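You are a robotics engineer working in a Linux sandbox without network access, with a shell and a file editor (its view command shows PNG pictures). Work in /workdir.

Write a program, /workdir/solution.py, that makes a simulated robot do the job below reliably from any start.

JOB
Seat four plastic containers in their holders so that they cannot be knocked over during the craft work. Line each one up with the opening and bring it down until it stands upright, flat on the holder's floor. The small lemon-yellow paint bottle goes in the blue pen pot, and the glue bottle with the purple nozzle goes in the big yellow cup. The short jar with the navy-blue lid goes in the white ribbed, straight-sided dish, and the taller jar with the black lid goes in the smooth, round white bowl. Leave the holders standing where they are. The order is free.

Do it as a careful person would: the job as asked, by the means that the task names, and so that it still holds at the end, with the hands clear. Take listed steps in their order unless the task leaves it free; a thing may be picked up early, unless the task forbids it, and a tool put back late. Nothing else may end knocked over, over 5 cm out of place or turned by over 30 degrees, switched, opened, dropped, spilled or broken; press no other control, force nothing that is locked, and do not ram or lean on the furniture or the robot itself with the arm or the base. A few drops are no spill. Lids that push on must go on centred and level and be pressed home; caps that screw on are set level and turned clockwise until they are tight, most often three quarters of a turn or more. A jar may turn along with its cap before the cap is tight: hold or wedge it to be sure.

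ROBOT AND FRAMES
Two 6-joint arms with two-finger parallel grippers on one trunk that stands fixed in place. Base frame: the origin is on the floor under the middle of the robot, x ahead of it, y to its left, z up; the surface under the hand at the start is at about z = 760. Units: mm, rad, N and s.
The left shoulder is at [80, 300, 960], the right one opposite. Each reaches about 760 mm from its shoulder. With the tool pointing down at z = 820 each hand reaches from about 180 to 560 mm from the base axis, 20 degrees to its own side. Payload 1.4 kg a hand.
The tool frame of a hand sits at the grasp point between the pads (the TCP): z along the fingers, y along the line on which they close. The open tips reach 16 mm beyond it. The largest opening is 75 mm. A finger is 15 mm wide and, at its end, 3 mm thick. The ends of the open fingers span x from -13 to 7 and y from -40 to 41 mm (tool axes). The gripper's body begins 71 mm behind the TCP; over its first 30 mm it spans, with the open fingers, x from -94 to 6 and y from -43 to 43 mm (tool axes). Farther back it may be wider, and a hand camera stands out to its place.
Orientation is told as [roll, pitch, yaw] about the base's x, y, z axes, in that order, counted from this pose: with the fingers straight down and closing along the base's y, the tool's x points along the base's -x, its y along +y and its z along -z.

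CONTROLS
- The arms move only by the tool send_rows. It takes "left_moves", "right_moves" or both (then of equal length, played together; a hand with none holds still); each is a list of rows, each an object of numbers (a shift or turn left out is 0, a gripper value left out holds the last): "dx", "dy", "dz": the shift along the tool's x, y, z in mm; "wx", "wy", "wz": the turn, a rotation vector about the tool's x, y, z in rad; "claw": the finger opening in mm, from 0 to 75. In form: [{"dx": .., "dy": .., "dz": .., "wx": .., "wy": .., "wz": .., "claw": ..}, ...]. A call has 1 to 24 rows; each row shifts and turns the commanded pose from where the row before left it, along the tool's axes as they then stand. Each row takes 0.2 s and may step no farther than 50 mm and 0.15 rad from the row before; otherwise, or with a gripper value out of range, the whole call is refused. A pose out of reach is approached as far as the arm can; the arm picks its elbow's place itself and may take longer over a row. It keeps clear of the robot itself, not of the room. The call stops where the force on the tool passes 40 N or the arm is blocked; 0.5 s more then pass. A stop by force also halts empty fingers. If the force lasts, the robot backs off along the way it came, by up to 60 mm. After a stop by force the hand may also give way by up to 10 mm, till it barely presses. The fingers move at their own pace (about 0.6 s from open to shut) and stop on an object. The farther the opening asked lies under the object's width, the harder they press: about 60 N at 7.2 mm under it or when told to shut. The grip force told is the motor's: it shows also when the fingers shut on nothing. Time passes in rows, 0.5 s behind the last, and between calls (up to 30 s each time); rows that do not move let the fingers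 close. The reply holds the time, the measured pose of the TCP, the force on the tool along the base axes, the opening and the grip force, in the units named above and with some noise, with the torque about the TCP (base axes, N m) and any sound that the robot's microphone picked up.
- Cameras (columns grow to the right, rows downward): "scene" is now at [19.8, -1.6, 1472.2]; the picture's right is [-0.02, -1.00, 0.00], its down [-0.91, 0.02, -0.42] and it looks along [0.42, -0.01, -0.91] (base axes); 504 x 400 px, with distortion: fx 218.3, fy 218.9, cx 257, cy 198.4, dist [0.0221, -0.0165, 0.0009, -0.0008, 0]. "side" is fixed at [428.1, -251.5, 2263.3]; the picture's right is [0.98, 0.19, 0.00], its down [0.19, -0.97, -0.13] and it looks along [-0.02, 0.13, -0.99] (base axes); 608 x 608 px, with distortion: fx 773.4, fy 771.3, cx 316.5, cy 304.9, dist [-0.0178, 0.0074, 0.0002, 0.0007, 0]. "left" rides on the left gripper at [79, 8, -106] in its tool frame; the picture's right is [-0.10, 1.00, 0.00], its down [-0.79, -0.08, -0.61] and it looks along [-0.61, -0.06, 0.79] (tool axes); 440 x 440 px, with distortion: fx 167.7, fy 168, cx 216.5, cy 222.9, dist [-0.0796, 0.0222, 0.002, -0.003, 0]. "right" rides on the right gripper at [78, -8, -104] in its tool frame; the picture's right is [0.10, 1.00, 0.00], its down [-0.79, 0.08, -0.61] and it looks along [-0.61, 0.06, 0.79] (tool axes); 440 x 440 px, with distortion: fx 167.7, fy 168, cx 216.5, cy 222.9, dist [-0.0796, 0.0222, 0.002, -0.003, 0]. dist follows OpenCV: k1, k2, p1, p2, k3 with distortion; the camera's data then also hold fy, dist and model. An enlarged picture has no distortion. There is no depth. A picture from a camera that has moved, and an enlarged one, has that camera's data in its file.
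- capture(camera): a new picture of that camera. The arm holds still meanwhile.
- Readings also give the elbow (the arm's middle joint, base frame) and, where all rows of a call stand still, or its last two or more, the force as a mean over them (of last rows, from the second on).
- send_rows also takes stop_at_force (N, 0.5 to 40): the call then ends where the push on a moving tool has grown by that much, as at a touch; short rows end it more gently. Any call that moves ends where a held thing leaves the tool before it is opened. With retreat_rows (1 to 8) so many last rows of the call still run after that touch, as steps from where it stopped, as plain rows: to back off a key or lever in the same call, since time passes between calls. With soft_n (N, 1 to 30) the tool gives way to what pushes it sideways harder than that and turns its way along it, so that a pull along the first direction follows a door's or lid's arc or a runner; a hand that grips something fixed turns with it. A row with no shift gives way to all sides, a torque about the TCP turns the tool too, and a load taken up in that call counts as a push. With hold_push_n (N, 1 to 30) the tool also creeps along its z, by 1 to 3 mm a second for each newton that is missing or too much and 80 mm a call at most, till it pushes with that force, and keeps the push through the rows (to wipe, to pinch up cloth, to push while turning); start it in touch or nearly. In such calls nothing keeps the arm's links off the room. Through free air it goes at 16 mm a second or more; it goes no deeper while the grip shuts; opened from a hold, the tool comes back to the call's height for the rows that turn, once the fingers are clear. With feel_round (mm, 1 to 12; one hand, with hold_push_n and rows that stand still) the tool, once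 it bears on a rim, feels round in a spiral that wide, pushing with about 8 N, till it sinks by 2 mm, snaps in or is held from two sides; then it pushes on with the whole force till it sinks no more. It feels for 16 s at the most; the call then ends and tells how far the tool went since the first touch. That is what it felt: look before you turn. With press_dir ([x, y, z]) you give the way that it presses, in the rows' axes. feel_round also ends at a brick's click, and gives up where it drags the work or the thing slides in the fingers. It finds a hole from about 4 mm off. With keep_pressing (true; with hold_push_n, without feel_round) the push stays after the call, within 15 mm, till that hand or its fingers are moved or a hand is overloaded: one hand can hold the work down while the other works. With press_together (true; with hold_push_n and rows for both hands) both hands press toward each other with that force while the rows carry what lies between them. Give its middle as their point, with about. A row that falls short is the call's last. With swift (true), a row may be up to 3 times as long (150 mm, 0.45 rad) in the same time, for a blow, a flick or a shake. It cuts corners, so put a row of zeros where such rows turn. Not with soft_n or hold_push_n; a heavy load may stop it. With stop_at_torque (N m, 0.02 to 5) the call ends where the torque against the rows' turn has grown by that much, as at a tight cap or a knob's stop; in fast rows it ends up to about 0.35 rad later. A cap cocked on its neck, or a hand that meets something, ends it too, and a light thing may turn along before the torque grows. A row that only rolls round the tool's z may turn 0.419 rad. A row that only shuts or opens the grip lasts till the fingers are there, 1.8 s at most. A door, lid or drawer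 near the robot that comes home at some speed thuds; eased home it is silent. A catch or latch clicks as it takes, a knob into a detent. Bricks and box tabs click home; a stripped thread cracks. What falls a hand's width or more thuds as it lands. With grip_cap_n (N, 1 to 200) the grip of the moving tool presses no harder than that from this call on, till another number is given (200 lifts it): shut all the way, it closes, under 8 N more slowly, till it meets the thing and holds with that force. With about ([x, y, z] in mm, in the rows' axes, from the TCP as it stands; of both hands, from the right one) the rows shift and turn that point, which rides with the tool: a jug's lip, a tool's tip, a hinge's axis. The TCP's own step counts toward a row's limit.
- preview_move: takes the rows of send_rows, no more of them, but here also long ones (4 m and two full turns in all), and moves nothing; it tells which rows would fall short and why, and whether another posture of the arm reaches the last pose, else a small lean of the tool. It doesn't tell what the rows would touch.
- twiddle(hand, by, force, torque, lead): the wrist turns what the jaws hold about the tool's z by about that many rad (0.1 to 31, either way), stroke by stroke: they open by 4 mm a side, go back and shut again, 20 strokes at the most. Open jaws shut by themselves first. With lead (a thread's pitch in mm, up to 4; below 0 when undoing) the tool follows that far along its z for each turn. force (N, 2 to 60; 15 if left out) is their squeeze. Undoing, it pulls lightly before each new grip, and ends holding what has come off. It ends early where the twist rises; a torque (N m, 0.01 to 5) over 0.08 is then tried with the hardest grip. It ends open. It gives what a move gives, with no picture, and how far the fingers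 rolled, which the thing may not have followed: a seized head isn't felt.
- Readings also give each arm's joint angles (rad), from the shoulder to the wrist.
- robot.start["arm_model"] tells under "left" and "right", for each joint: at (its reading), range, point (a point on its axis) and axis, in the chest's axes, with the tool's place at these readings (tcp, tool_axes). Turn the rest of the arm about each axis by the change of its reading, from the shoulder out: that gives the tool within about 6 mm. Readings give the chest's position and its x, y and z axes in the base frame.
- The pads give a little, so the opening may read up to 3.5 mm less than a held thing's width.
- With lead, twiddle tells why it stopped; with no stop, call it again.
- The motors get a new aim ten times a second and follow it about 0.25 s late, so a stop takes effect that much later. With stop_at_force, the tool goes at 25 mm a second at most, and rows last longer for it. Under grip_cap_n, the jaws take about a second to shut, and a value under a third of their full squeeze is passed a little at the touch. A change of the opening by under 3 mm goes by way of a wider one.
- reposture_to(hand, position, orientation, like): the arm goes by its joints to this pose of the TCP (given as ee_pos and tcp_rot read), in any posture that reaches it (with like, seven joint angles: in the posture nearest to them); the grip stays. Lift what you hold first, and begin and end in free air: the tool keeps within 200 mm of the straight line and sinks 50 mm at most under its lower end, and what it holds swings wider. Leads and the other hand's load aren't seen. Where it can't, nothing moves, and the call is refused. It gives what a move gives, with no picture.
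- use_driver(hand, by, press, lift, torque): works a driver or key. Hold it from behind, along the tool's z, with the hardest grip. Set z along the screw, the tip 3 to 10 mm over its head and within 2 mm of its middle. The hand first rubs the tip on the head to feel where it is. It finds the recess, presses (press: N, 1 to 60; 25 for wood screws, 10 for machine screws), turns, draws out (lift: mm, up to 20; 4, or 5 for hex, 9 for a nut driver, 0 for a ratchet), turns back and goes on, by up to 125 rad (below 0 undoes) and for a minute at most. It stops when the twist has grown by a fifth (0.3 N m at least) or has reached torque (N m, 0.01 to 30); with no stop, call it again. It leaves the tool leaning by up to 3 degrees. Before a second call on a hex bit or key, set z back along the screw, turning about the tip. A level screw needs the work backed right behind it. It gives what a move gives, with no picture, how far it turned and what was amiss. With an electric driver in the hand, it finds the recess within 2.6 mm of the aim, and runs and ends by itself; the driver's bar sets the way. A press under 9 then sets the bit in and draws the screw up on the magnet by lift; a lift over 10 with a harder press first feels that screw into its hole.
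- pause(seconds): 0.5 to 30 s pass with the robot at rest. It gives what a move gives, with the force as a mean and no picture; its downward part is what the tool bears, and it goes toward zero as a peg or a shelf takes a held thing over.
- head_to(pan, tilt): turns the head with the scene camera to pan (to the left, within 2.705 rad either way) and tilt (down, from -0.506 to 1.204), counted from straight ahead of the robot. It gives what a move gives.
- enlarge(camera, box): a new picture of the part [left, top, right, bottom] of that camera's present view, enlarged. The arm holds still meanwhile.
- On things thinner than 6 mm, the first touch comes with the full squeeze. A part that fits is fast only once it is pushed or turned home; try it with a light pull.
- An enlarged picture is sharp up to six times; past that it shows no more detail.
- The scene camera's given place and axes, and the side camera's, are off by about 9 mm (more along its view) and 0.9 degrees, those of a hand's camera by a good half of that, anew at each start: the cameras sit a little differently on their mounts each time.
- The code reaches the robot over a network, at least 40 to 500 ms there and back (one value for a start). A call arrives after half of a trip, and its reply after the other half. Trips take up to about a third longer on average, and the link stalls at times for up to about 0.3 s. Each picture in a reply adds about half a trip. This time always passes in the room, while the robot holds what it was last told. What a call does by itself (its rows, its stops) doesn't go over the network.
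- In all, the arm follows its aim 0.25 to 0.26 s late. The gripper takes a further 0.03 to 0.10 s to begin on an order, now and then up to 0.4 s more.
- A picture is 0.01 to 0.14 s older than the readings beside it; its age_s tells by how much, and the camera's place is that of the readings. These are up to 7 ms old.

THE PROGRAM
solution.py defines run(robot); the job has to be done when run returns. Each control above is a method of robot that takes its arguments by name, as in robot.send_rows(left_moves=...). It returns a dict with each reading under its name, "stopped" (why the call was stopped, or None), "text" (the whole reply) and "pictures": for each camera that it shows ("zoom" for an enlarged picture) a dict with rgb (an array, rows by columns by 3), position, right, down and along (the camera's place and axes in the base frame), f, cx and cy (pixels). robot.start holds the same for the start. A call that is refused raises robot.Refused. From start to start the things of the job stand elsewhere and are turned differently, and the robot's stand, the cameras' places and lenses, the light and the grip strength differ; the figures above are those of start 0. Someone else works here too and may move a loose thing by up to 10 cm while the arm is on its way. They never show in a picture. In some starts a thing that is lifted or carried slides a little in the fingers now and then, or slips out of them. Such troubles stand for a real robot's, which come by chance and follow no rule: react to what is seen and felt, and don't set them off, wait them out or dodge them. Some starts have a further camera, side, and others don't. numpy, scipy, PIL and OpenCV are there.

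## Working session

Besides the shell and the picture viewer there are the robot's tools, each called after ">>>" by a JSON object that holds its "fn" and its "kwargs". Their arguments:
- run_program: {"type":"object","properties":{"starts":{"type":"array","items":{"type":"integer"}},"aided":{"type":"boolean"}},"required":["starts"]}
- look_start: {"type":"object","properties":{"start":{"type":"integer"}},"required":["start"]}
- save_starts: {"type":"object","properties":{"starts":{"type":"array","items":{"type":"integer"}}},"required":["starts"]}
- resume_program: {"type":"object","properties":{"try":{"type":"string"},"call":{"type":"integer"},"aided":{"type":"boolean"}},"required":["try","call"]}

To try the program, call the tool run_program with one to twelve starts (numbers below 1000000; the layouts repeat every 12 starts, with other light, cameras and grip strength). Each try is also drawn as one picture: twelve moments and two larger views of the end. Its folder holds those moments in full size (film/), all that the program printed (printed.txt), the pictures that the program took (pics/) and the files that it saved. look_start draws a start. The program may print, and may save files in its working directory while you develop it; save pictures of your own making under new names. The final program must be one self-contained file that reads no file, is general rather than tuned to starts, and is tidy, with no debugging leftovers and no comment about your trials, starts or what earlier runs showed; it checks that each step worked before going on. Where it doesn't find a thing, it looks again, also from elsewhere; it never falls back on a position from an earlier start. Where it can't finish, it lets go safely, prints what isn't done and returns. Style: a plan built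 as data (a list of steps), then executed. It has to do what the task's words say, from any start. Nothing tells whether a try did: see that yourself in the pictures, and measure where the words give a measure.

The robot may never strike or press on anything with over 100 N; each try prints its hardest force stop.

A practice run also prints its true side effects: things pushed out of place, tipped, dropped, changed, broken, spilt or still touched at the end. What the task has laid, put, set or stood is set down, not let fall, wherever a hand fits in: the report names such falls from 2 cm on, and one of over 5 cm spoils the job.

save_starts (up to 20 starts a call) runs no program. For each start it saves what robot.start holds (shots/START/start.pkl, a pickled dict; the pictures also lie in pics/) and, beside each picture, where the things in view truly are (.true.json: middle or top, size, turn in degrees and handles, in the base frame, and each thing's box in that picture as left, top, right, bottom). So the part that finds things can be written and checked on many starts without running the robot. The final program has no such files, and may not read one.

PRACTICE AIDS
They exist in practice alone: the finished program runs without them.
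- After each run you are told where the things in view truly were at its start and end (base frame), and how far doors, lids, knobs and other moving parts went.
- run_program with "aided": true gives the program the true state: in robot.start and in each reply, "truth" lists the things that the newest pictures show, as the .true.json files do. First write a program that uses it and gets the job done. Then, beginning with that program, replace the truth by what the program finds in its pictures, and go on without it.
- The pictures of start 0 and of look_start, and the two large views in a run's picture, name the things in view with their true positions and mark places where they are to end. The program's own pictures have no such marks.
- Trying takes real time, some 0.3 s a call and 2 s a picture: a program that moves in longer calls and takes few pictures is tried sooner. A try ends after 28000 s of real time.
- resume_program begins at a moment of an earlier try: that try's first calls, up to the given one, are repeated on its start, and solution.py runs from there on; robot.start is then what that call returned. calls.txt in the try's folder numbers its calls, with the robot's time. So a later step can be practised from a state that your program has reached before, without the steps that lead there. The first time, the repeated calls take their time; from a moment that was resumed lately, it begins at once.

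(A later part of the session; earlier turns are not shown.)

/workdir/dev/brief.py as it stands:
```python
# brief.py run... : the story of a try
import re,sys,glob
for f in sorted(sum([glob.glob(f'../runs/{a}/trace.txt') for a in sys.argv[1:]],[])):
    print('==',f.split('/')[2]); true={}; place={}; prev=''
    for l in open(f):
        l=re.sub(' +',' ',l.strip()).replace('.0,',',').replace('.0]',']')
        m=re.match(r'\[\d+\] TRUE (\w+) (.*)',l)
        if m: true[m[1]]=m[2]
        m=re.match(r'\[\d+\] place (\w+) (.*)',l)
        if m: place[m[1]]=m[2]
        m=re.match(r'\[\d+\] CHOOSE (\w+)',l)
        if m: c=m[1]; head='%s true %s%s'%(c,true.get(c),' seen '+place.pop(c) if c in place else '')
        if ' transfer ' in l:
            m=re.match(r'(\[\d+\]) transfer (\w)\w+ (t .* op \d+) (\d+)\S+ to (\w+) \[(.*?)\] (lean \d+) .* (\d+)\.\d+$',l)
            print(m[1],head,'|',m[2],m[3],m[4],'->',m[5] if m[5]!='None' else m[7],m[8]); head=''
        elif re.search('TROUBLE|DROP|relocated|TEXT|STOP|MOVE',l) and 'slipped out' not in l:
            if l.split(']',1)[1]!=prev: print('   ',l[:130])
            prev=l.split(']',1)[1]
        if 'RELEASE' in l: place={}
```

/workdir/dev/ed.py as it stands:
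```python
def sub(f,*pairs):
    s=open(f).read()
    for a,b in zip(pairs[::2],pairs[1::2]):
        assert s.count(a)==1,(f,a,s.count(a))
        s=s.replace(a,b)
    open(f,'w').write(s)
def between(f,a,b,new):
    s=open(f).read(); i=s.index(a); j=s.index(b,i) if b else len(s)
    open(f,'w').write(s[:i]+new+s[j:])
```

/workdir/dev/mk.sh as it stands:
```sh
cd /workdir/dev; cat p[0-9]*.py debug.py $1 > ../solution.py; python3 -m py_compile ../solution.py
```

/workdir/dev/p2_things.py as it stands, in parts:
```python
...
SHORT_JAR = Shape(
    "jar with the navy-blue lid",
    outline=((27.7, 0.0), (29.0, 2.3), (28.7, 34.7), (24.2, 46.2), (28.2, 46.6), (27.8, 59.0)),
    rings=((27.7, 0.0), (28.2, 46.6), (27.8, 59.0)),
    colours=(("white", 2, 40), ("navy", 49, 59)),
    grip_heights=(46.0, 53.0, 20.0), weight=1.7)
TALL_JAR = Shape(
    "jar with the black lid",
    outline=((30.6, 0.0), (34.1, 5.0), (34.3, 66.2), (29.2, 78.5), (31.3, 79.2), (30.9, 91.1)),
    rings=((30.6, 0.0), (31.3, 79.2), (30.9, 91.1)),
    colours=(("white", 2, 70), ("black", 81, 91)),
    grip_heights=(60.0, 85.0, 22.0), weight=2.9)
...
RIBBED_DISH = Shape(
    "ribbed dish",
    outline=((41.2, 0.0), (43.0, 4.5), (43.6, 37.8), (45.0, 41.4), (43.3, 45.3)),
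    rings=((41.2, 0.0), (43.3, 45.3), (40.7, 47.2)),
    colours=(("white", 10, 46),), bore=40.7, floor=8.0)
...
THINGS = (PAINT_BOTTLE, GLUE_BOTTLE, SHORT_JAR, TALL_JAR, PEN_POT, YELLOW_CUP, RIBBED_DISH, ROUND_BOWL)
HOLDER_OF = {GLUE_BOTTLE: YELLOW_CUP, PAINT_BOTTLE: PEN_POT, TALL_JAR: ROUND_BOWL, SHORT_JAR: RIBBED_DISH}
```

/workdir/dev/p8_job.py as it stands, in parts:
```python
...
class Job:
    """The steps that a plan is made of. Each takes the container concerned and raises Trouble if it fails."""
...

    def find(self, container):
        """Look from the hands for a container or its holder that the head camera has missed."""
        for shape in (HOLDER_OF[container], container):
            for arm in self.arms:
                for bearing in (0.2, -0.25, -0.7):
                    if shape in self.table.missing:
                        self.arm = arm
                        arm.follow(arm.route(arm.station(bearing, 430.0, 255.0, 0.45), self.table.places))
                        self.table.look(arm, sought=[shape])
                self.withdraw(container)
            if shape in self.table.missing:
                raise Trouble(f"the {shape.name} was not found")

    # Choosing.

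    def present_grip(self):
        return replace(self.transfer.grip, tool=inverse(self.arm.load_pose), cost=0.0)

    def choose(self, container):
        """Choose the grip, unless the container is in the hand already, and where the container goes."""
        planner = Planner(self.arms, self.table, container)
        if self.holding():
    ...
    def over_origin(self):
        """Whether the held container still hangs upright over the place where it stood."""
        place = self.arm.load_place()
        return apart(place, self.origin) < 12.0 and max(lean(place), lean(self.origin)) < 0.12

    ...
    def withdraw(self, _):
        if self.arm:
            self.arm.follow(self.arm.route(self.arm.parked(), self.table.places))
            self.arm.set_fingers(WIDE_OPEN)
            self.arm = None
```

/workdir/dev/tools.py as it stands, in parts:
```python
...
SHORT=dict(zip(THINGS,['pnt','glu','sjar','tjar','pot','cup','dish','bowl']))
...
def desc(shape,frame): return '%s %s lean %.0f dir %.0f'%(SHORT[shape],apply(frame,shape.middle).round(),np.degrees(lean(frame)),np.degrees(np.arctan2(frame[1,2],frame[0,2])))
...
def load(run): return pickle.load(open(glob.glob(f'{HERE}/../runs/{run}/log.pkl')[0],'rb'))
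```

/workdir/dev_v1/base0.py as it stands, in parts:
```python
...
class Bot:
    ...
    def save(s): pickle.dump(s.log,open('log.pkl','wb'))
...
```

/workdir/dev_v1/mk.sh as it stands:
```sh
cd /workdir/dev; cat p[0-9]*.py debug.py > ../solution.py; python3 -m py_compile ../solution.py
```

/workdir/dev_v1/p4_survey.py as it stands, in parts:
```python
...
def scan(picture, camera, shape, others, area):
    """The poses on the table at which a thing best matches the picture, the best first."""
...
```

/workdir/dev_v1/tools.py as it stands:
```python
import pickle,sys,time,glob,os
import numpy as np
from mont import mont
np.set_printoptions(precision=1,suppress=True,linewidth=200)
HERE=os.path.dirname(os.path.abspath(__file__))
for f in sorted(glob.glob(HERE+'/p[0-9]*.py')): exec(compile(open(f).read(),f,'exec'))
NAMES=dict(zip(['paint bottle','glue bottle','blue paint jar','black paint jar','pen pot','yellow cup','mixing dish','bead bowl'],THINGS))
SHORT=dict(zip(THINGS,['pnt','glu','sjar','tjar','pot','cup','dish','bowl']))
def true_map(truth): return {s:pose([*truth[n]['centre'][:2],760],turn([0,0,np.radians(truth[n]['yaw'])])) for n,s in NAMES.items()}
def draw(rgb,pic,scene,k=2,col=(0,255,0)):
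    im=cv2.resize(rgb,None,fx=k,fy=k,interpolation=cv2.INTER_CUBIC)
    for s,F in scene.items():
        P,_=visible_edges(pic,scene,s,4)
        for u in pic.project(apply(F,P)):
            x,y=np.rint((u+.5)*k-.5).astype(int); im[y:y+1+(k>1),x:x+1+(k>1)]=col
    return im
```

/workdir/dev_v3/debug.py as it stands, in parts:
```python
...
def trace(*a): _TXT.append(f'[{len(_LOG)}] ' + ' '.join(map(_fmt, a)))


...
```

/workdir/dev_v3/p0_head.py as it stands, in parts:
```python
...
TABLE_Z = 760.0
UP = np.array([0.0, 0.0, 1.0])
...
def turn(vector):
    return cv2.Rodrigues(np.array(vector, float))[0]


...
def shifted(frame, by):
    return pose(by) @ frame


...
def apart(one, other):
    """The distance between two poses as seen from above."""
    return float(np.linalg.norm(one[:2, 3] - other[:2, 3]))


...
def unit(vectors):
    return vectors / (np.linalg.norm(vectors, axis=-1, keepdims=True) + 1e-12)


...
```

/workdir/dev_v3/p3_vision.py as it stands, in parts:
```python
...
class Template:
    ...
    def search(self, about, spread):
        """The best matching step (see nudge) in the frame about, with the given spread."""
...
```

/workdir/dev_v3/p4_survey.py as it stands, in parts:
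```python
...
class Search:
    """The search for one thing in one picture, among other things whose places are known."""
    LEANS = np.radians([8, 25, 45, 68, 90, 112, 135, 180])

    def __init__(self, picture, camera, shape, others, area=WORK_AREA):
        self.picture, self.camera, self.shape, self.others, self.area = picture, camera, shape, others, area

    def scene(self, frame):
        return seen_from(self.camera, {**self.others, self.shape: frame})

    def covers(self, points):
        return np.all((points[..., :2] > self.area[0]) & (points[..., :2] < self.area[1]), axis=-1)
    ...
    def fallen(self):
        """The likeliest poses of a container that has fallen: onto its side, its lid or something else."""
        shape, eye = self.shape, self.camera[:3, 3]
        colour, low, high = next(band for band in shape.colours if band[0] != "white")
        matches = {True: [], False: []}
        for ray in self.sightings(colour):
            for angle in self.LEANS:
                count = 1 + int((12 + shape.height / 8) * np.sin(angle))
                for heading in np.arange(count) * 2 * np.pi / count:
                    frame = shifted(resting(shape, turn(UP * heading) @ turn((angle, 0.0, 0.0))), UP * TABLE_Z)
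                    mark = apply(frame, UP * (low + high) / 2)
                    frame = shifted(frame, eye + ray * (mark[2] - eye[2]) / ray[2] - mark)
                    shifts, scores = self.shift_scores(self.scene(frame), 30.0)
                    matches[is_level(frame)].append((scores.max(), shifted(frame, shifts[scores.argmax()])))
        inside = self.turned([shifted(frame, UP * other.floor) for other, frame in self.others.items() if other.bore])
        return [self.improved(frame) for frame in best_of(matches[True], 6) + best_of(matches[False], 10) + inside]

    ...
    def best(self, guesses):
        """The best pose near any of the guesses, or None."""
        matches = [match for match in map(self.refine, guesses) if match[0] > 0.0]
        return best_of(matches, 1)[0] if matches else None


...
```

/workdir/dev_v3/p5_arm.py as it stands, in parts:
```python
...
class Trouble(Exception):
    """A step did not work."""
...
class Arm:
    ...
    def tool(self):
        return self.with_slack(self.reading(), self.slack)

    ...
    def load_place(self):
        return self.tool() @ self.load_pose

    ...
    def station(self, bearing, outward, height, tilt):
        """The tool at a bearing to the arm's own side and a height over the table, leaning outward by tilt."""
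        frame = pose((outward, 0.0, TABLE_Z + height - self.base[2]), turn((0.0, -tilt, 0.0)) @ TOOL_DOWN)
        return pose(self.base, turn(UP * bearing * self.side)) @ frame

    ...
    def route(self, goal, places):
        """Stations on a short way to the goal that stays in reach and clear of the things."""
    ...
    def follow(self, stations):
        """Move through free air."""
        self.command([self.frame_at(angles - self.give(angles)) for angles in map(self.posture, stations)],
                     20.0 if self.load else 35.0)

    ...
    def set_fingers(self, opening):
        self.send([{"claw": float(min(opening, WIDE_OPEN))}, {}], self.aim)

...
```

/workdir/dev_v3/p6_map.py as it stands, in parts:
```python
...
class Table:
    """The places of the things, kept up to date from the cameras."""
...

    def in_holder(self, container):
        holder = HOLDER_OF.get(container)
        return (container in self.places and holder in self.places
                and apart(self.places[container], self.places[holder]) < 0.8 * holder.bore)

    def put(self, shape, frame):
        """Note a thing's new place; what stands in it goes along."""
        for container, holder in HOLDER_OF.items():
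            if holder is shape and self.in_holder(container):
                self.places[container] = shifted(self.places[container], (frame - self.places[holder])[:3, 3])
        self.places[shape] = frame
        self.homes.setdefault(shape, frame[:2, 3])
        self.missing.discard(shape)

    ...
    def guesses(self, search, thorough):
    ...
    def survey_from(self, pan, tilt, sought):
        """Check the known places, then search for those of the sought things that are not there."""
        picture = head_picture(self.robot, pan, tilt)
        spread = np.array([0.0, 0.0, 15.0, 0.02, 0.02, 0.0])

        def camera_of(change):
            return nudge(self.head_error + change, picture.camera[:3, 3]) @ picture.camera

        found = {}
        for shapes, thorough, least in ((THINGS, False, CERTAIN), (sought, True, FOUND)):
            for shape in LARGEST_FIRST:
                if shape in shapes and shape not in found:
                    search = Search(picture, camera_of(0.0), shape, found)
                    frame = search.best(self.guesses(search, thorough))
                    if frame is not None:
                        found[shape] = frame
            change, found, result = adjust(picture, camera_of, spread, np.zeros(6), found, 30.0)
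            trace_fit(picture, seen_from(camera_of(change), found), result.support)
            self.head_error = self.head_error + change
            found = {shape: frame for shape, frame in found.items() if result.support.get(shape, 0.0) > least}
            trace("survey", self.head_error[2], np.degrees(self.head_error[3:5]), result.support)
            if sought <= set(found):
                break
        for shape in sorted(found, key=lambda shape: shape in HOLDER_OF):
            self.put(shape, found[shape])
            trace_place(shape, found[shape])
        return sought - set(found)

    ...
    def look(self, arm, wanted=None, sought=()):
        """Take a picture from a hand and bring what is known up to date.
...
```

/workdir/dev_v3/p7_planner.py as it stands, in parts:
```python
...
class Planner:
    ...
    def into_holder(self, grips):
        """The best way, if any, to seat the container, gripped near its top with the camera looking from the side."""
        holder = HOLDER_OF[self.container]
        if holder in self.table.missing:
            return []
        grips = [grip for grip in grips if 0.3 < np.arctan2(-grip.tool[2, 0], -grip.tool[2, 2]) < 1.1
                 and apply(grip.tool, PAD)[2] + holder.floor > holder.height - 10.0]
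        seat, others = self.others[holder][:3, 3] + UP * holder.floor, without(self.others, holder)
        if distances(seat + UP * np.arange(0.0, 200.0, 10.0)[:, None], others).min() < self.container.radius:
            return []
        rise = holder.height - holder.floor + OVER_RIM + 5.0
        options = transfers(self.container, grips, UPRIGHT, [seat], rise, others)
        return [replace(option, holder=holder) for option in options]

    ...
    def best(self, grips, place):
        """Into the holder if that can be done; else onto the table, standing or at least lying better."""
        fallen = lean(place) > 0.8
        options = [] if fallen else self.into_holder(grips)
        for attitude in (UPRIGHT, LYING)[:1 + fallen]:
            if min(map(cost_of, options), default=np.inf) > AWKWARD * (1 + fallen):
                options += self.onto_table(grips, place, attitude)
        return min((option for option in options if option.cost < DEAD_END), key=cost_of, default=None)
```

View /workdir/runs/024_start8/film/11_764s.png

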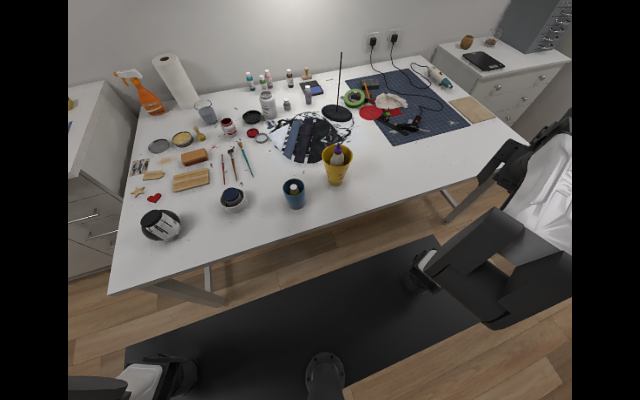

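```bash
cd /workdir/dev && sed -n '/^\[19[3-6]\]/p' ../runs/024_start11/trace.txt | grep -E "TRUE|track|closed" | sed 's/  */ /g' | cut -c1-110; python3 - <<'E'
from ed import *
sub('p8_job.py','apart(place, self.origin) < 12.0','apart(place, self.origin) < 20.0')
between('p8_job.py','    def find(self, container):','    # Choosing.','''    def scan(self, shape):
        """Look over the table from the hands for as long as the thing is missing."""
        for arm in self.arms:
            for bearing in (0.2, -0.25, -0.7):
                if shape in self.table.missing:
                    self.arm = arm
                    arm.follow(arm.route(arm.station(bearing, 430.0, 255.0, 0.45), self.table.places))
                    self.table.look(arm, sought=[shape])
            self.withdraw(shape)

    def find(self, container):
        """Make sure of a container's place and its holder's, unless it has fallen on that and has to go first."""
        holder, table = HOLDER_OF[container], self.table
        self.scan(holder)
        self.scan(container)
        if container in table.missing:
            raise Trouble(f"the {container.name} was not found")
        if holder in table.missing and not table.near_holder(container, holder.radius + container.radius):
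            raise Trouble(f"the {holder.name} was not found")

''')
between('p6_map.py','    def in_holder(self, container):','    def put(self','''    def near_holder(self, container, within):
        holder = HOLDER_OF[container]
        return {container, holder} <= set(self.places) and apart(self.places[container], self.places[holder]) < within

    def in_holder(self, shape):
        return shape in HOLDER_OF and self.near_holder(shape, 0.8 * HOLDER_OF[shape].bore)

''')
sub('p7_planner.py','''        if holder in self.table.missing:
            return []
''','','options = [] if fallen else self.into_holder(grips)','options = [] if fallen or HOLDER_OF[self.container] in self.table.missing else self.into_holder(grips)')
E
cat > rim.py <<'E'


# ---- practice only: let the jars fall on their holders' rims
_DROPPED = set()
_carry = Job.carry


def _rim_carry(job, container):
    _carry(job, container)
    if container not in _DROPPED and job.transfer.holder:
        _DROPPED.add(container)
        arm, rng = job.arm, np.random.default_rng(int(abs(job.origin[1, 3])))
        way = turn(UP * rng.normal() * 0.4) @ unit((job.origin - arm.load_place())[:3, 3] * [1, 1, 0])
        arm.follow([shifted(arm.tool(), UP * 25 + way * job.transfer.holder.bore * rng.uniform(0.55, 0.95))])
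        trace('      DROP', container)
        arm.state = arm.robot.send_rows(**{arm.name + '_moves': [{'claw': 75.0}, {}, {}]})
        arm.set_fingers(0.0)


TRANSFER = tuple(_rim_carry if a is Job.carry else a for a in TRANSFER)
_plan_for = plan_for


def plan_for(containers):
    containers = [c for c in containers if c in (TALL_JAR, SHORT_JAR)]
    return _plan_for(containers) if containers else []


MOST_FAILURES = 4
E
sh mk.sh rim.py
```

```text
[194] closed 67.50 53.80
[195] TRUE tjar [428.0, 382.0, 805.0] 2 
[196] track stay [0.3 0. 0.2] [-0. -0. 0.] tjar=0.21 tjar=180
[196] track search [28. -0.2 14.9] [-0.4 2.9 0.3] tjar=0.77 tjar=221
```

>>> {"fn": "run_program", "kwargs": {"starts": [8,9,5,2], "aided": true}}

```text
start 8: the program ran to its end; ended at 534 s after 278 calls; force stops 0; side effects: none; picture: runs/025_start8/film.png
truly, at the start (base frame, mm): paint bottle middle [561.0, 46.0, 806.0], turned -157.0 degrees; pen pot middle [483.0, -67.0, 809.0], turned -44.0 degrees; blue paint jar middle [430.0, 180.0, 788.0], turned -90.0 degrees; mixing dish middle [550.0, 159.0, 783.0], turned -15.0 degrees; glue bottle middle [412.0, 35.0, 847.0], turned -15.0 degrees; yellow cup middle [527.0, -252.0, 835.0], turned 58.0 degrees; black paint jar middle [402.0, 345.0, 804.0], turned 144.0 degrees; bead bowl middle [543.0, 421.0, 785.0], turned 102.0 degrees; black paint lid middle [402.0, 345.0, 845.0], turned 144.0 degrees; blue paint lid middle [430.0, 180.0, 813.0], turned -90.0 degrees; bottle cap middle [561.0, 46.0, 848.0], turned -157.0 degrees; small wooden heart middle [679.0, 460.0, 763.0], turned -80.0 degrees; pine plaque middle [730.0, 320.0, 766.0], turned -90.0 degrees; fine brush middle [749.0, 191.0, 764.0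], turned -2.0 degrees; wooden star middle [743.0, 526.0, 763.0], turned -70.0 degrees; wide brush middle [760.0, 146.0, 765.0], turned 2.0 degrees
truly, at the end (base frame, mm): paint bottle middle [561.0, 46.0, 806.0], turned -157.0 degrees; pen pot middle [483.0, -67.0, 809.0], turned -44.0 degrees; blue paint jar middle [552.0, 158.0, 796.0], turned -131.0 degrees; mixing dish middle [551.0, 159.0, 783.0], turned -15.0 degrees; glue bottle middle [412.0, 35.0, 847.0], turned -15.0 degrees; yellow cup middle [527.0, -252.0, 835.0], turned 58.0 degrees; black paint jar middle [540.0, 426.0, 818.0], turned 122.0 degrees; bead bowl middle [540.0, 426.0, 785.0], turned 116.0 degrees; black paint lid middle [540.0, 426.0, 859.0], turned 122.0 degrees
_rim_carry: the jar with the black lid slipped out of the fingers
_rim_carry: the jar with the navy-blue lid slipped out of the fingers
Not done: the glue bottle is not seated in the yellow cup.
Not done: the lemon-yellow paint bottle is not seated in the blue pen pot.

start 9: the program ran to its end; ended at 635 s after 278 calls; force stops 0; side effects: bead bowl tipped; bead bowl was pushed out of place; picture: runs/025_start9/film.png
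truly, at the start (base frame, mm): paint bottle middle [454.0, 39.0, 806.0], turned 167.0 degrees; pen pot middle [503.0, -84.0, 809.0], turned -159.0 degrees; blue paint jar middle [430.0, 180.0, 788.0], turned -90.0 degrees; mixing dish middle [561.0, 43.0, 783.0], turned 91.0 degrees; glue bottle middle [497.0, -193.0, 847.0], turned 52.0 degrees; yellow cup middle [514.0, -344.0, 835.0], turned -111.0 degrees; black paint jar middle [440.0, 444.0, 804.0], turned 134.0 degrees; bead bowl middle [444.0, 302.0, 785.0], turned 101.0 degrees; blue paint lid middle [430.0, 180.0, 813.0], turned -90.0 degrees; black paint lid middle [440.0, 444.0, 845.0], turned 134.0 degrees; bottle cap middle [454.0, 39.0, 848.0], turned 167.0 degrees; small wooden heart middle [679.0, 460.0, 763.0], turned -80.0 degrees; pine plaque middle [730.0, 320.0, 766.0], turned -90.0 degrees; fine brush middle [749.0, 191.0, 764.0], turned -2.0 degrees; wooden star middle [743.0, 526.0, 763.0], turned -70.0 degrees; wide brush middle [760.0, 146.0, 765.0], turned 2.0 degrees
truly, at the end (base frame, mm): paint bottle middle [454.0, 39.0, 806.0], turned 167.0 degrees; pen pot middle [503.0, -84.0, 809.0], turned -159.0 degrees; blue paint jar middle [561.0, 44.0, 796.0], turned -50.0 degrees; mixing dish middle [561.0, 43.0, 783.0], turned 91.0 degrees; glue bottle middle [497.0, -193.0, 847.0], turned 52.0 degrees; yellow cup middle [514.0, -344.0, 835.0], turned -111.0 degrees; black paint jar middle [440.0, 350.0, 820.0], turned 104.0 degrees; bead bowl middle [443.0, 329.0, 795.0], turned 118.0 degrees; black paint lid middle [455.0, 345.0, 858.0], turned 104.0 degrees
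_rim_carry: the jar with the black lid slipped out of the fingers
approach: the jar with the black lid is not where it was
_rim_carry: the jar with the navy-blue lid slipped out of the fingers
grasp: the jar with the black lid is not where it was
approach: the jar with the black lid is not where it was
Not done: the glue bottle is not seated in the yellow cup.
Not done: the lemon-yellow paint bottle is not seated in the blue pen pot.
Not done: the jar with the black lid is not seated in the round bowl.

start 5: the program ran to its end; ended at 572 s after 230 calls; force stops 0; side effects: none; picture: runs/025_start5/film.png
truly, at the start (base frame, mm): paint bottle middle [399.0, -18.0, 806.0], turned -168.0 degrees; pen pot middle [529.0, -35.0, 809.0], turned 70.0 degrees; blue paint jar middle [430.0, 130.0, 788.0], turned -90.0 degrees; mixing dish middle [562.0, 111.0, 783.0], turned -118.0 degrees; glue bottle middle [386.0, -239.0, 847.0], turned -89.0 degrees; yellow cup middle [475.0, -354.0, 835.0], turned -177.0 degrees; black paint jar middle [445.0, 328.0, 804.0], turned -141.0 degrees; bead bowl middle [568.0, 299.0, 785.0], turned 4.0 degrees; black paint lid middle [445.0, 328.0, 845.0], turned -141.0 degrees; blue paint lid middle [430.0, 130.0, 813.0], turned -90.0 degrees; bottle cap middle [399.0, -18.0, 848.0], turned -168.0 degrees; small wooden heart middle [679.0, 410.0, 763.0], turned -80.0 degrees; pine plaque middle [730.0, 270.0, 766.0], turned -90.0 degrees; wooden star middle [743.0, 476.0, 763.0], turned -70.0 degrees; fine brush middle [749.0, 141.0, 764.0], turned -2.0 degrees; wooden tag middle [810.0, 420.0, 763.0], turned -102.0 degrees
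truly, at the end (base frame, mm): paint bottle middle [399.0, -18.0, 806.0], turned -168.0 degrees; pen pot middle [529.0, -35.0, 809.0], turned 70.0 degrees; blue paint jar middle [530.0, 128.0, 834.0], turned -83.0 degrees; mixing dish middle [562.0, 111.0, 783.0], turned -118.0 degrees; glue bottle middle [386.0, -239.0, 847.0], turned -89.0 degrees; yellow cup middle [475.0, -354.0, 835.0], turned -177.0 degrees; black paint jar middle [568.0, 299.0, 818.0], turned -134.0 degrees; bead bowl middle [568.0, 299.0, 785.0], turned 4.0 degrees
_rim_carry: the jar with the black lid slipped out of the fingers
_rim_carry: the jar with the navy-blue lid slipped out of the fingers
_rim_carry: the jar with the black lid slipped out of the fingers
approach: the jar with the navy-blue lid is not where it was
approach: the jar with the navy-blue lid is not where it was
approach: the jar with the navy-blue lid is not where it was
Not done: the glue bottle is not seated in the yellow cup.
Not done: the lemon-yellow paint bottle is not seated in the blue pen pot.
Not done: the jar with the navy-blue lid is not seated in the ribbed dish.

start 2: the program ran to its end; ended at 513 s after 268 calls; force stops 0; side effects: none; picture: runs/025_start2/film.png
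truly, at the start (base frame, mm): paint bottle middle [531.0, -54.0, 806.0], turned -102.0 degrees; pen pot middle [618.0, -137.0, 809.0], turned 177.0 degrees; blue paint jar middle [480.0, 130.0, 788.0], turned -90.0 degrees; mixing dish middle [600.0, 87.0, 783.0], turned -127.0 degrees; glue bottle middle [427.0, -143.0, 847.0], turned 141.0 degrees; yellow cup middle [581.0, -336.0, 835.0], turned -60.0 degrees; black paint jar middle [491.0, 310.0, 804.0], turned -88.0 degrees; bead bowl middle [622.0, 241.0, 785.0], turned -76.0 degrees; black paint lid middle [491.0, 310.0, 845.0], turned -88.0 degrees; blue paint lid middle [480.0, 130.0, 813.0], turned -90.0 degrees; bottle cap middle [531.0, -54.0, 848.0], turned -102.0 degrees; small wooden heart middle [729.0, 410.0, 763.0], turned -80.0 degrees; pine plaque middle [780.0, 270.0, 766.0], turned -90.0 degrees; wooden star middle [793.0, 476.0, 763.0], turned -70.0 degrees
truly, at the end (base frame, mm): paint bottle middle [531.0, -54.0, 806.0], turned -102.0 degrees; pen pot middle [618.0, -137.0, 809.0], turned 177.0 degrees; blue paint jar middle [606.0, 91.0, 796.0], turned -124.0 degrees; mixing dish middle [601.0, 87.0, 783.0], turned -127.0 degrees; glue bottle middle [427.0, -143.0, 847.0], turned 141.0 degrees; yellow cup middle [581.0, -336.0, 835.0], turned -60.0 degrees; black paint jar middle [625.0, 240.0, 818.0], turned 22.0 degrees; bead bowl middle [625.0, 240.0, 785.0], turned -81.0 degrees
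_rim_carry: the jar with the black lid slipped out of the fingers
_rim_carry: the jar with the navy-blue lid slipped out of the fingers
Not done: the glue bottle is not seated in the yellow cup.
Not done: the lemon-yellow paint bottle is not seated in the blue pen pot.
```

```bash
cd /workdir/dev && python3 brief.py '025_*' | grep -v "relocated bowl\|DROP\|true None" | cut -c1-175; grep -E "TRUE bowl" ../runs/025_start9/trace.txt | sed 's/  */ /g' | tail -3
```

```text
== 025_start2
[38] tjar true [460, 284, 794] 90 -106.00 seen [455.5 290.7 794.3] lean 90 dir 163 | l t -50 h 60 op 75 13 -> lean 0 777
[105] tjar true [488, 249, 804] 0 | l t 35 h 60 op 75 0 -> bowl 0
[142] sjar true [599, 88, 805] 50 -106.00 seen [593.8 89.6 807. ] lean 49 dir -14 | l t 90 h 53 op 75 721 -> lean 90 2610
[180] sjar true [480, 137, 789] 90 161.00 seen [473.1 139.3 789. ] lean 90 dir -109 | r t -50 h 46 op 75 36 -> lean 0 1134
[231] sjar true [462, 42, 788] 0 | l t 40 h 46 op 75 1 -> dish 2
== 025_start5
    [28] TEXT left hand out of reach, approached as far as the arm can: row 1 (row 1: the arm can't take that pose from this posture; 
    [49] relocated dish [580.2 122.5 760. ]
    [51] relocated pnt [416.6 -10.3 760. ]
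    [57] relocated cup [ 480.6 -343.4 760. ]
    [57] relocated glu [ 393. -230.6 760. ]
    [59] relocated sjar [449.1 144.1 760. ]
[61] tjar true [523, 286, 821] 16 -150.00 | l t 30 h 60 op 75 190 -> lean 0 645
    [64] TEXT left hand out of reach, approached as far as the arm can: row 1 (row 1: joint 4 at its end (1 is at the shoulder); short
    [65] relocated tjar [526.9 295.1 774.2]
[65]  | l t 35 h 60 op 75 56 -> lean 0 482
    [79] relocated pnt [410.6 -4.3 760. ]
[132] tjar true [423, -128, 804] 0 | l t 35 h 60 op 75 6 -> bowl 8
    [146] STOP stopped in row 9 (left hand): the held thing left the tool; the commanded pose is now the measured one
[155] sjar true [530, 128, 834] 0 seen [571.8 146.5 806.8] lean 6 dir -166 | l t 30 h 46 op 75 8 -> dish 17
    [157] relocated dish [605.2 128.3 760. ]
    [159] relocated sjar [633. 137.3 796.4]
    [159] TROUBLE the jar with the navy-blue lid is not where it was
[167] tjar true [416, -103, 804] 0 | l t 30 h 60 op 75 13 -> bowl 24
[204] sjar true [530, 128, 834] 0 seen [561.9 141.3 815.2] lean 5 dir 166 | l t 35 h 46 op 75 0 -> dish 1
    [206] relocated dish [573. 123.3 760. ]
    [208] relocated sjar [645.6 73.9 786.9]
[208]  | l t -30 h 46 op 75 185 -> lean 0 1017
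    [210] relocated dish None
    [210] relocated sjar [594.1 126.3 788.3]
    [210] TROUBLE the jar with the navy-blue lid is not where it was
[219] sjar true [530, 128, 834] 0 seen [572.3 146.2 801.6] lean 6 dir -165 | l t 30 h 46 op 75 51 -> dish 62
    [221] relocated dish None
    [223] relocated sjar [672.5 152.1 782.3]
[223]  | l t -10 h 46 op 75 238 -> lean 0 835
    [225] relocated dish None
    [225] relocated sjar None
    [225] TROUBLE the jar with the navy-blue lid is not where it was
== 025_start8
    [63] relocated tjar [507.7 386.1 782.1]
[65] tjar true [497, 408, 821] 29 148.00 seen [505.1 407.2 822.9] lean 29 dir 98 | l t 40 h 60 op 75 53 -> lean 0 726
[128] tjar true [409, 295, 804] 0 | l t 35 h 60 op 75 0 -> bowl 1
[164] sjar true [548, 159, 805] 55 -113.00 seen [554.3 151.2 804. ] lean 50 dir -4 | l t 100 h 53 op 75 1218 -> lean 90 2958
[202] sjar true [403, 347, 789] 90 0.00 seen [409.8 342.5 789. ] lean 90 dir 90 | l t 50 h 46 op 75 1209 -> lean 0 1274
[244] sjar true [410, 292, 788] 0 | l t 35 h 46 op 75 0 -> dish 2
== 025_start9
    [61] relocated tjar [464.6 349.7 770.6]
[63] tjar true [425, 343, 821] 14 103.00 seen [448.1 346.9 812.9] lean 21 dir -169 | l t 30 h 60 op 75 31 -> lean 0 939
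    [65] relocated tjar None
    [67] relocated tjar [721. 394.3 794.3]
    [67] TROUBLE the jar with the black lid is not where it was
[120] sjar true [438, 98, 789] 90 -109.00 seen [426.4 102.7 789. ] lean 90 dir 161 | l t -40 h 46 op 75 321 -> lean 0 1603
    [165] relocated pnt [452.9 50.2 760. ]
    [167] relocated sjar [516.5 134. 760. ]
    [167] relocated pnt [452.9 46.2 760. ]
[177] tjar true [425, 343, 821] 14 103.00 | l t 35 h 60 op 75 6 -> lean 0 1792
    [181] relocated tjar [418.4 358.7 768.5]
[181]  | l t 40 h 60 op 75 7 -> lean 0 1858
    [191] relocated tjar [531. 306.6 794.3]
    [191] TROUBLE the jar with the black lid is not where it was
[207] sjar true [520, 131, 788] 0 | l t 35 h 46 op 75 2 -> dish 6
    [209] relocated tjar None
[270] tjar true [440, 350, 820] 23 104.00 seen [422.7 349.7 813.7] lean 10 dir -61 | l t 40 h 60 op 75 3 -> lean 0 855
    [272] relocated tjar [475.8 350.9 760. ]
    [274] relocated tjar [544.1 317.2 793.6]
    [274] TROUBLE the jar with the black lid is not where it was
[189] TRUE bowl [444.0, 327.0, 795.0] 42 121.00
[190] TRUE bowl [444.0, 328.0, 795.0] 42 121.00
[193] TRUE bowl [443.0, 329.0, 795.0] 44 118.00
```

```bash
cd /workdir/dev && python3 - <<'E'
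from ed import *
sub('p4_survey.py','''    LEANS = np.radians([8, 25, 45, 68, 90, 112, 135, 180])
''','''    RESTS = ((8, 0.0), (8, 15.0), (8, 44.0), (25, 0.0), (25, 12.0), (45, 0.0), (68, 0.0), (90, 0.0),
             (112, 0.0), (135, 0.0), (180, 0.0))    # (lean in degrees, height over the table) after a fall
''','''            for angle in self.LEANS:
                count = 1''','''            for degrees, height in self.RESTS:
                angle, base = np.radians(degrees), UP * (TABLE_Z + height)
                count = 1''','turn((angle, 0.0, 0.0))), UP * TABLE_Z)','turn((angle, 0.0, 0.0))), base)')
E
(python3 replay.py 025_start9 66 -v | grep -E "reloc|place|transfer|TROUBLE|table" | tail -9 | sed 's/  */ /g' | cut -c1-170) & 
cat > sv2.py <<'E'
from tools import *
st,L,_=load(sys.argv[1]); at=int(sys.argv[2])
class R:
    start=st; i=0
    def head_to(s,**k): s.i+=1
    def enlarge(s,**k): s.i+=1; return L[s.i-1][2]
r=R(); T=Table(r); r.i=next(i for i,l in enumerate(L) if l[0]=='head_to'); T.survey_from(0,0,set(THINGS))
r.i=max(i for i,l in enumerate(L[:at]) if l[0]=='head_to'); t=time.time(); print([SHORT[s] for s in T.survey_from(0,0,set(THINGS))],time.time()-t)
for s in (SHORT_JAR,RIBBED_DISH,TALL_JAR): print(desc(s,T.places[s]))
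E
python3 sv2.py 025_start5 155; python3 sv2.py 025_start5 204; wait
```

```text
transfer right t 35 h 139 op 75 1.05 to cup [ 507.7 -334.4 796. ] lean 0 [29.9 2.9 -4.2] 3.09
 table [-13. 6.2 -5.9] [-0.9 0.2 -2.3] bowl=0.75/130 tjar=0.78/111
['dish'] 13.423872947692871
sjar [579. 151. 790.] lean 0 dir 0
dish [566. 130. 783.] lean 0 dir 0
tjar [434. -93. 806.] lean 0 dir 0
['dish'] 11.194466829299927
sjar [575. 150. 790.] lean 0 dir 0
dish [566. 130. 783.] lean 0 dir 0
tjar [574. 310. 820.] lean 0 dir 0
```

```bash
cd /workdir/dev && python3 sv2.py 025_start5 155 -g -v | grep -E "sjar|dish" | tail -22 | sed 's/  */ /g' | cut -c1-130; python3 - <<'E'
from tools import *
st,L,_=load('025_start5')
from PIL import Image
ims=[cv2.resize(L[i][2]['pictures']['zoom']['rgb'],(400,400)) for i in range(152,159) if L[i][0]=='enlarge'][1:]
Image.fromarray(np.hstack([ims[0]]+ims[2:])).save('../v/a.png')
E
```

```text
 ? dish [546. 128. 783.] lean 0 dir 0 sup 0.58 col 1.00 n 176 merit 0.53
 ? dish [546. 128. 783.] lean 0 dir 0 sup 0.58 col 1.00 n 176 merit 0.53
 ? sjar [418. 144. 790.] lean 0 dir 0 sup 0.57 col 0.97 n 112 merit 0.48
 ? sjar [418. 144. 790.] lean 0 dir 0 sup 0.57 col 0.97 n 112 merit 0.48
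survey 16.10 [-0.1 -0.4] cup=0.78 glu=0.60 pot=0.70 tjar=0.84 bowl=0.72 dish=0.78 sjar=0.69 pnt=0.67
 ? dish [566. 130. 783.] lean 0 dir 0 sup 0.39 col 0.92 n 173 merit 0.25
survey 11.83 [-0.5 -1.1] cup=0.76 glu=0.62 pot=0.70 bowl=0.72 dish=0.38 pnt=0.61
 ? sjar [576. 153. 790.] lean 0 dir 0 sup 0.44 col 0.97 n 105 merit 0.31
survey 9.59 [-0.7 -1.4] cup=0.77 glu=0.63 pot=0.71 bowl=0.72 pnt=0.61 tjar=0.84 sjar=0.45
['dish'] 14.418042182922363
sjar [579. 151. 790.] lean 0 dir 0
dish [566. 130. 783.] lean 0 dir 0
```

View /workdir/v/a.png

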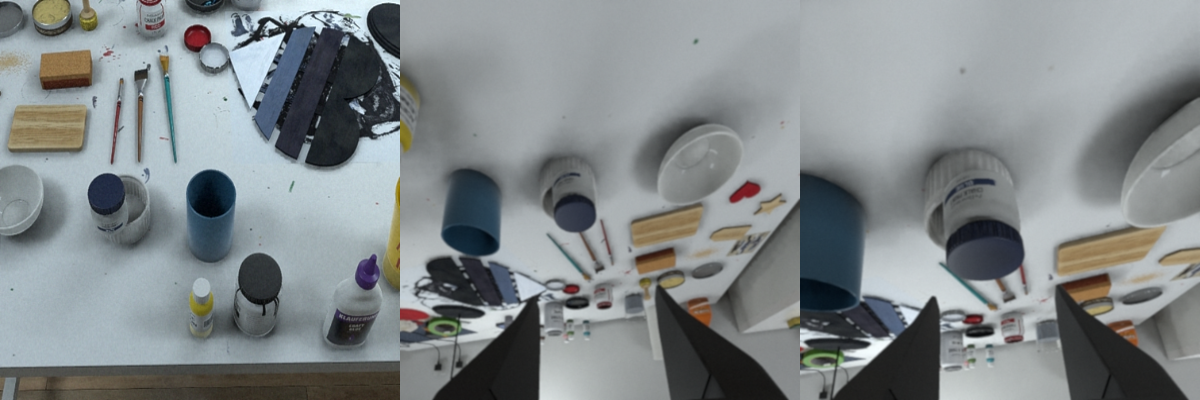

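```bash
cd /workdir/dev && python3 - <<'E'
from ed import *
sub('p6_map.py','''                    frame = search.best(self.guesses(search, thorough))
''','''                    frame = search.best(self.guesses(search, thorough))
                    if frame is None and thorough and shape.bore:
                        frame = self.places.get(shape)  # a fallen container may hide it; the joint fit decides
''')
E
(python3 sv2.py 025_start5 155 -g -v | tail -9 | sed 's/  */ /g' | cut -c1-130; python3 sv2.py 025_start5 204) > a.txt & (python3 sv2.py 025_start9 30 -g -v | tail -9;  python3 sv2.py 024_start8 194 -v | tail -5) | sed 's/  */ /g' | cut -c1-130; wait; cat a.txt
```

```text
 ? bowl [432. 310. 785.] lean 0 dir 0 sup 0.76 col 1.00 n 219 merit 0.79
 ? dish [550. 53. 783.] lean 0 dir 0 sup 0.75 col 1.00 n 175 merit 0.75
 ? sjar [419. 189. 790.] lean 0 dir 0 sup 0.77 col 0.96 n 111 merit 0.73
 ? pnt [445. 48. 808.] lean 0 dir 0 sup 0.74 col 0.89 n 124 merit 0.67
survey 5.76 [-0.2 -0.4] cup=0.80 glu=0.77 pot=0.72 tjar=0.88 bowl=0.77 dish=0.78 sjar=0.77 pnt=0.74
[] 0.9948134422302246
sjar [421. 188. 790.] lean 0 dir 0
dish [552. 52. 783.] lean 0 dir 0
tjar [428. 452. 806.] lean 0 dir 0
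survey -14.17 [-0.6 -0.7] cup=0.78 pot=0.66 dish=0.75 sjar=0.67 glu=0.78 tjar=0.41 bowl=0.15 pnt=0.81
['tjar', 'bowl'] 26.238812923431396
sjar [435. 168. 790.] lean 0 dir 0
dish [555. 146. 783.] lean 0 dir 0
tjar [406. 341. 806.] lean 0 dir 0
 ? sjar [543. 142. 836.] lean 1 dir 143 sup 0.72 col 0.98 n 109 merit 0.56
 ? sjar [565. 149. 809.] lean 5 dir -157 sup 0.68 col 0.95 n 94 merit 0.49
 ? sjar [571. 151. 798.] lean 0 dir 0 sup 0.51 col 0.97 n 92 merit 0.38
survey 9.99 [-0.6 -1.4] cup=0.77 glu=0.63 pot=0.71 bowl=0.72 pnt=0.61 tjar=0.84 dish=0.41 sjar=0.72
 place sjar [547. 140.1 834.6] lean 2 dir 150
['dish'] 15.214919328689575
sjar [547. 140. 835.] lean 2 dir 150
dish [566. 130. 783.] lean 0 dir 0
tjar [434. -93. 806.] lean 0 dir 0
[] 13.755179405212402
sjar [559. 142. 814.] lean 4 dir 156
dish [568. 129. 783.] lean 0 dir 0
tjar [574. 310. 820.] lean 0 dir 0
```

```bash
cd /workdir/dev && sh mk.sh rim.py
```

```text
(no output)
```

>>> {"fn": "run_program", "kwargs": {"starts": [9,5,7], "aided": true}}

```text
start 9: the program ran to its end; ended at 495 s after 230 calls; force stops 0; side effects: bead bowl tipped; bead bowl was pushed out of place; picture: runs/026_start9/film.png
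truly, at the start (base frame, mm): paint bottle middle [454.0, 39.0, 806.0], turned 167.0 degrees; pen pot middle [503.0, -84.0, 809.0], turned -159.0 degrees; blue paint jar middle [430.0, 180.0, 788.0], turned -90.0 degrees; mixing dish middle [561.0, 43.0, 783.0], turned 91.0 degrees; glue bottle middle [497.0, -193.0, 847.0], turned 52.0 degrees; yellow cup middle [514.0, -344.0, 835.0], turned -111.0 degrees; black paint jar middle [440.0, 444.0, 804.0], turned 134.0 degrees; bead bowl middle [444.0, 302.0, 785.0], turned 101.0 degrees; blue paint lid middle [430.0, 180.0, 813.0], turned -90.0 degrees; black paint lid middle [440.0, 444.0, 845.0], turned 134.0 degrees; bottle cap middle [454.0, 39.0, 848.0], turned 167.0 degrees; small wooden heart middle [679.0, 460.0, 763.0], turned -80.0 degrees; pine plaque middle [730.0, 320.0, 766.0], turned -90.0 degrees; fine brush middle [749.0, 191.0, 764.0], turned -2.0 degrees; wooden star middle [743.0, 526.0, 763.0], turned -70.0 degrees; wide brush middle [760.0, 146.0, 765.0], turned 2.0 degrees
truly, at the end (base frame, mm): paint bottle middle [454.0, 39.0, 806.0], turned 167.0 degrees; pen pot middle [503.0, -84.0, 809.0], turned -159.0 degrees; blue paint jar middle [563.0, 44.0, 796.0], turned -137.0 degrees; mixing dish middle [561.0, 43.0, 783.0], turned 91.0 degrees; glue bottle middle [497.0, -193.0, 847.0], turned 52.0 degrees; yellow cup middle [514.0, -344.0, 835.0], turned -111.0 degrees; black paint jar middle [421.0, 346.0, 821.0], turned 110.0 degrees; bead bowl middle [433.0, 328.0, 795.0], turned 108.0 degrees; black paint lid middle [431.0, 344.0, 861.0], turned 110.0 degrees
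_rim_carry: the jar with the black lid slipped out of the fingers
find: the round bowl was not found
_rim_carry: the jar with the navy-blue lid slipped out of the fingers
grasp: the left hand does not line up
grasp: the jar with the black lid is not where it was
Not done: the glue bottle is not seated in the yellow cup.
Not done: the lemon-yellow paint bottle is not seated in the blue pen pot.
Not done: the jar with the black lid is not seated in the round bowl.

start 5: the program ran to its end; ended at 583 s after 254 calls; force stops 0; side effects: none; picture: runs/026_start5/film.png
truly, at the start (base frame, mm): paint bottle middle [399.0, -18.0, 806.0], turned -168.0 degrees; pen pot middle [529.0, -35.0, 809.0], turned 70.0 degrees; blue paint jar middle [430.0, 130.0, 788.0], turned -90.0 degrees; mixing dish middle [562.0, 111.0, 783.0], turned -118.0 degrees; glue bottle middle [386.0, -239.0, 847.0], turned -89.0 degrees; yellow cup middle [475.0, -354.0, 835.0], turned -177.0 degrees; black paint jar middle [445.0, 328.0, 804.0], turned -141.0 degrees; bead bowl middle [568.0, 299.0, 785.0], turned 4.0 degrees; black paint lid middle [445.0, 328.0, 845.0], turned -141.0 degrees; blue paint lid middle [430.0, 130.0, 813.0], turned -90.0 degrees; bottle cap middle [399.0, -18.0, 848.0], turned -168.0 degrees; small wooden heart middle [679.0, 410.0, 763.0], turned -80.0 degrees; pine plaque middle [730.0, 270.0, 766.0], turned -90.0 degrees; wooden star middle [743.0, 476.0, 763.0], turned -70.0 degrees; fine brush middle [749.0, 141.0, 764.0], turned -2.0 degrees; wooden tag middle [810.0, 420.0, 763.0], turned -102.0 degrees
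truly, at the end (base frame, mm): paint bottle middle [399.0, -18.0, 806.0], turned -168.0 degrees; pen pot middle [529.0, -35.0, 809.0], turned 70.0 degrees; blue paint jar middle [561.0, 113.0, 796.0], turned -97.0 degrees; mixing dish middle [562.0, 111.0, 783.0], turned -118.0 degrees; glue bottle middle [386.0, -239.0, 847.0], turned -89.0 degrees; yellow cup middle [475.0, -354.0, 835.0], turned -177.0 degrees; black paint jar middle [420.0, 139.0, 804.0], turned -178.0 degrees; bead bowl middle [567.0, 299.0, 785.0], turned 4.0 degrees
lift: the jar with the black lid is not seen in the hand
_rim_carry: the jar with the black lid slipped out of the fingers
_rim_carry: the jar with the navy-blue lid slipped out of the fingers
_rim_carry: the jar with the navy-blue lid slipped out of the fingers
_rim_carry: the jar with the black lid slipped out of the fingers
lift: the jar with the black lid is not seen in the hand
Not done: the glue bottle is not seated in the yellow cup.
Not done: the lemon-yellow paint bottle is not seated in the blue pen pot.
Not done: the jar with the black lid is not seated in the round bowl.

start 7: the program ran to its end; ended at 317 s after 171 calls; force stops 0; side effects: none; picture: runs/026_start7/film.png
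truly, at the start (base frame, mm): paint bottle middle [439.0, 24.0, 806.0], turned -50.0 degrees; pen pot middle [522.0, -175.0, 809.0], turned 173.0 degrees; blue paint jar middle [430.0, 130.0, 788.0], turned -90.0 degrees; mixing dish middle [570.0, 113.0, 783.0], turned -44.0 degrees; glue bottle middle [413.0, -216.0, 847.0], turned -176.0 degrees; yellow cup middle [515.0, -359.0, 835.0], turned -44.0 degrees; black paint jar middle [416.0, 317.0, 804.0], turned 64.0 degrees; bead bowl middle [601.0, 273.0, 785.0], turned 98.0 degrees; black paint lid middle [416.0, 317.0, 845.0], turned 64.0 degrees; blue paint lid middle [430.0, 130.0, 813.0], turned -90.0 degrees; bottle cap middle [439.0, 24.0, 848.0], turned -51.0 degrees; small wooden heart middle [679.0, 410.0, 763.0], turned -80.0 degrees; pine plaque middle [730.0, 270.0, 766.0], turned -90.0 degrees; wooden star middle [743.0, 476.0, 763.0], turned -70.0 degrees; fine brush middle [749.0, 141.0, 764.0], turned -2.0 degrees; slatted wooden heart middle [829.0, -218.0, 764.0], turned 154.0 degrees
truly, at the end (base frame, mm): paint bottle middle [439.0, 24.0, 806.0], turned -50.0 degrees; pen pot middle [522.0, -175.0, 809.0], turned 173.0 degrees; blue paint jar middle [570.0, 112.0, 796.0], turned -79.0 degrees; mixing dish middle [570.0, 113.0, 783.0], turned -43.0 degrees; glue bottle middle [413.0, -216.0, 847.0], turned -176.0 degrees; yellow cup middle [515.0, -359.0, 835.0], turned -44.0 degrees; black paint jar middle [607.0, 265.0, 818.0], turned -170.0 degrees; bead bowl middle [607.0, 265.0, 785.0], turned 104.0 degrees
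_rim_carry: the jar with the black lid slipped out of the fingers
_rim_carry: the jar with the navy-blue lid slipped out of the fingers
Not done: the glue bottle is not seated in the yellow cup.
Not done: the lemon-yellow paint bottle is not seated in the blue pen pot.
```

```bash
cd /workdir/dev && python3 brief.py '026_*' | grep -v "relocated bowl\|DROP\|true None" | cut -c1-160
```

```text
== 026_start5
    [21] TROUBLE the jar with the black lid is not seen in the hand
[33] tjar true [447, 327, 804] 0 | l t 40 h 60 op 75 0 -> bowl 0
    [46] STOP stopped in row 8 (left hand): the held thing left the tool; the commanded pose is now the measured one
[75] sjar true [439, 146, 788] 0 | l t 40 h 46 op 75 0 -> dish 1
[105] tjar true [447, 305, 804] 0 | l t 40 h 60 op 75 1 -> bowl 2
    [145] relocated dish [573.6 125.5 760. ]
    [151] relocated cup None
    [153] relocated cup [ 486.7 -346.3 760. ]
    [153] relocated glu [ 388. -224.6 760. ]
    [153] relocated pnt [412.3 -0.6 760. ]
    [155] relocated pnt [412.4 -2. 760. ]
    [159] relocated tjar [525.5 315.5 777.6]
[161] tjar true [522, 306, 820] 14 -152.00 seen [536. 314. 822.3] lean 14 dir -6 | l t 45 h 60 op 75 9 -> lean 0 202
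    [165] relocated dish None
[194] sjar true [529, 126, 834] 0 seen [552.3 138.4 826.3] lean 3 dir 157 | l t 40 h 46 op 75 25 -> dish 75
    [198] relocated sjar [545.5 138. 805.5]
[233] tjar true [418, 139, 804] 0 | l t 40 h 60 op 75 1 -> bowl 2
    [245] TROUBLE the jar with the black lid is not seen in the hand
== 026_start7
[36] tjar true [444, 265, 794] 90 92.00 seen [436.8 260.8 794.3] lean 90 dir -178 | l t -50 h 60 op 75 6 -> lean 0 776
[97] tjar true [468, 252, 804] 0 | l t 40 h 60 op 75 1 -> bowl 3
[132] sjar true [535, 120, 834] 0 seen [543.8 118.4 818.2] lean 5 dir 166 | l t 35 h 46 op 75 1 -> dish 2
    [136] relocated sjar [530.6 115.1 804.3]
[136]  | l t 40 h 46 op 75 1 -> dish 2
== 026_start9
    [59] TROUBLE the round bowl was not found
[109] sjar true [527, 56, 834] 0 seen [531. 61.5 833.8] lean 2 dir 161 | l t 35 h 46 op 75 0 -> dish 4
[155] tjar true [413, 334, 821] 15 103.00 | l t 35 h 60 op 75 62 -> bowl 63
    [159] relocated tjar [414.1 332.1 785.9]
[159]  | l t 40 h 60 op 75 9 -> bowl 11
    [180] TROUBLE the left hand does not line up
[212] tjar true [423, 346, 821] 16 103.00 seen [417.8 323.2 832.6] lean 16 dir -13 | l t 45 h 60 op 75 8 -> lean 0 716
    [216] relocated tjar [410.7 351.6 779.2]
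[216]  | l t 45 h 60 op 75 8 -> lean 0 725
    [226] relocated tjar [495.9 381.4 812.7]
    [226] TROUBLE the jar with the black lid is not where it was
```

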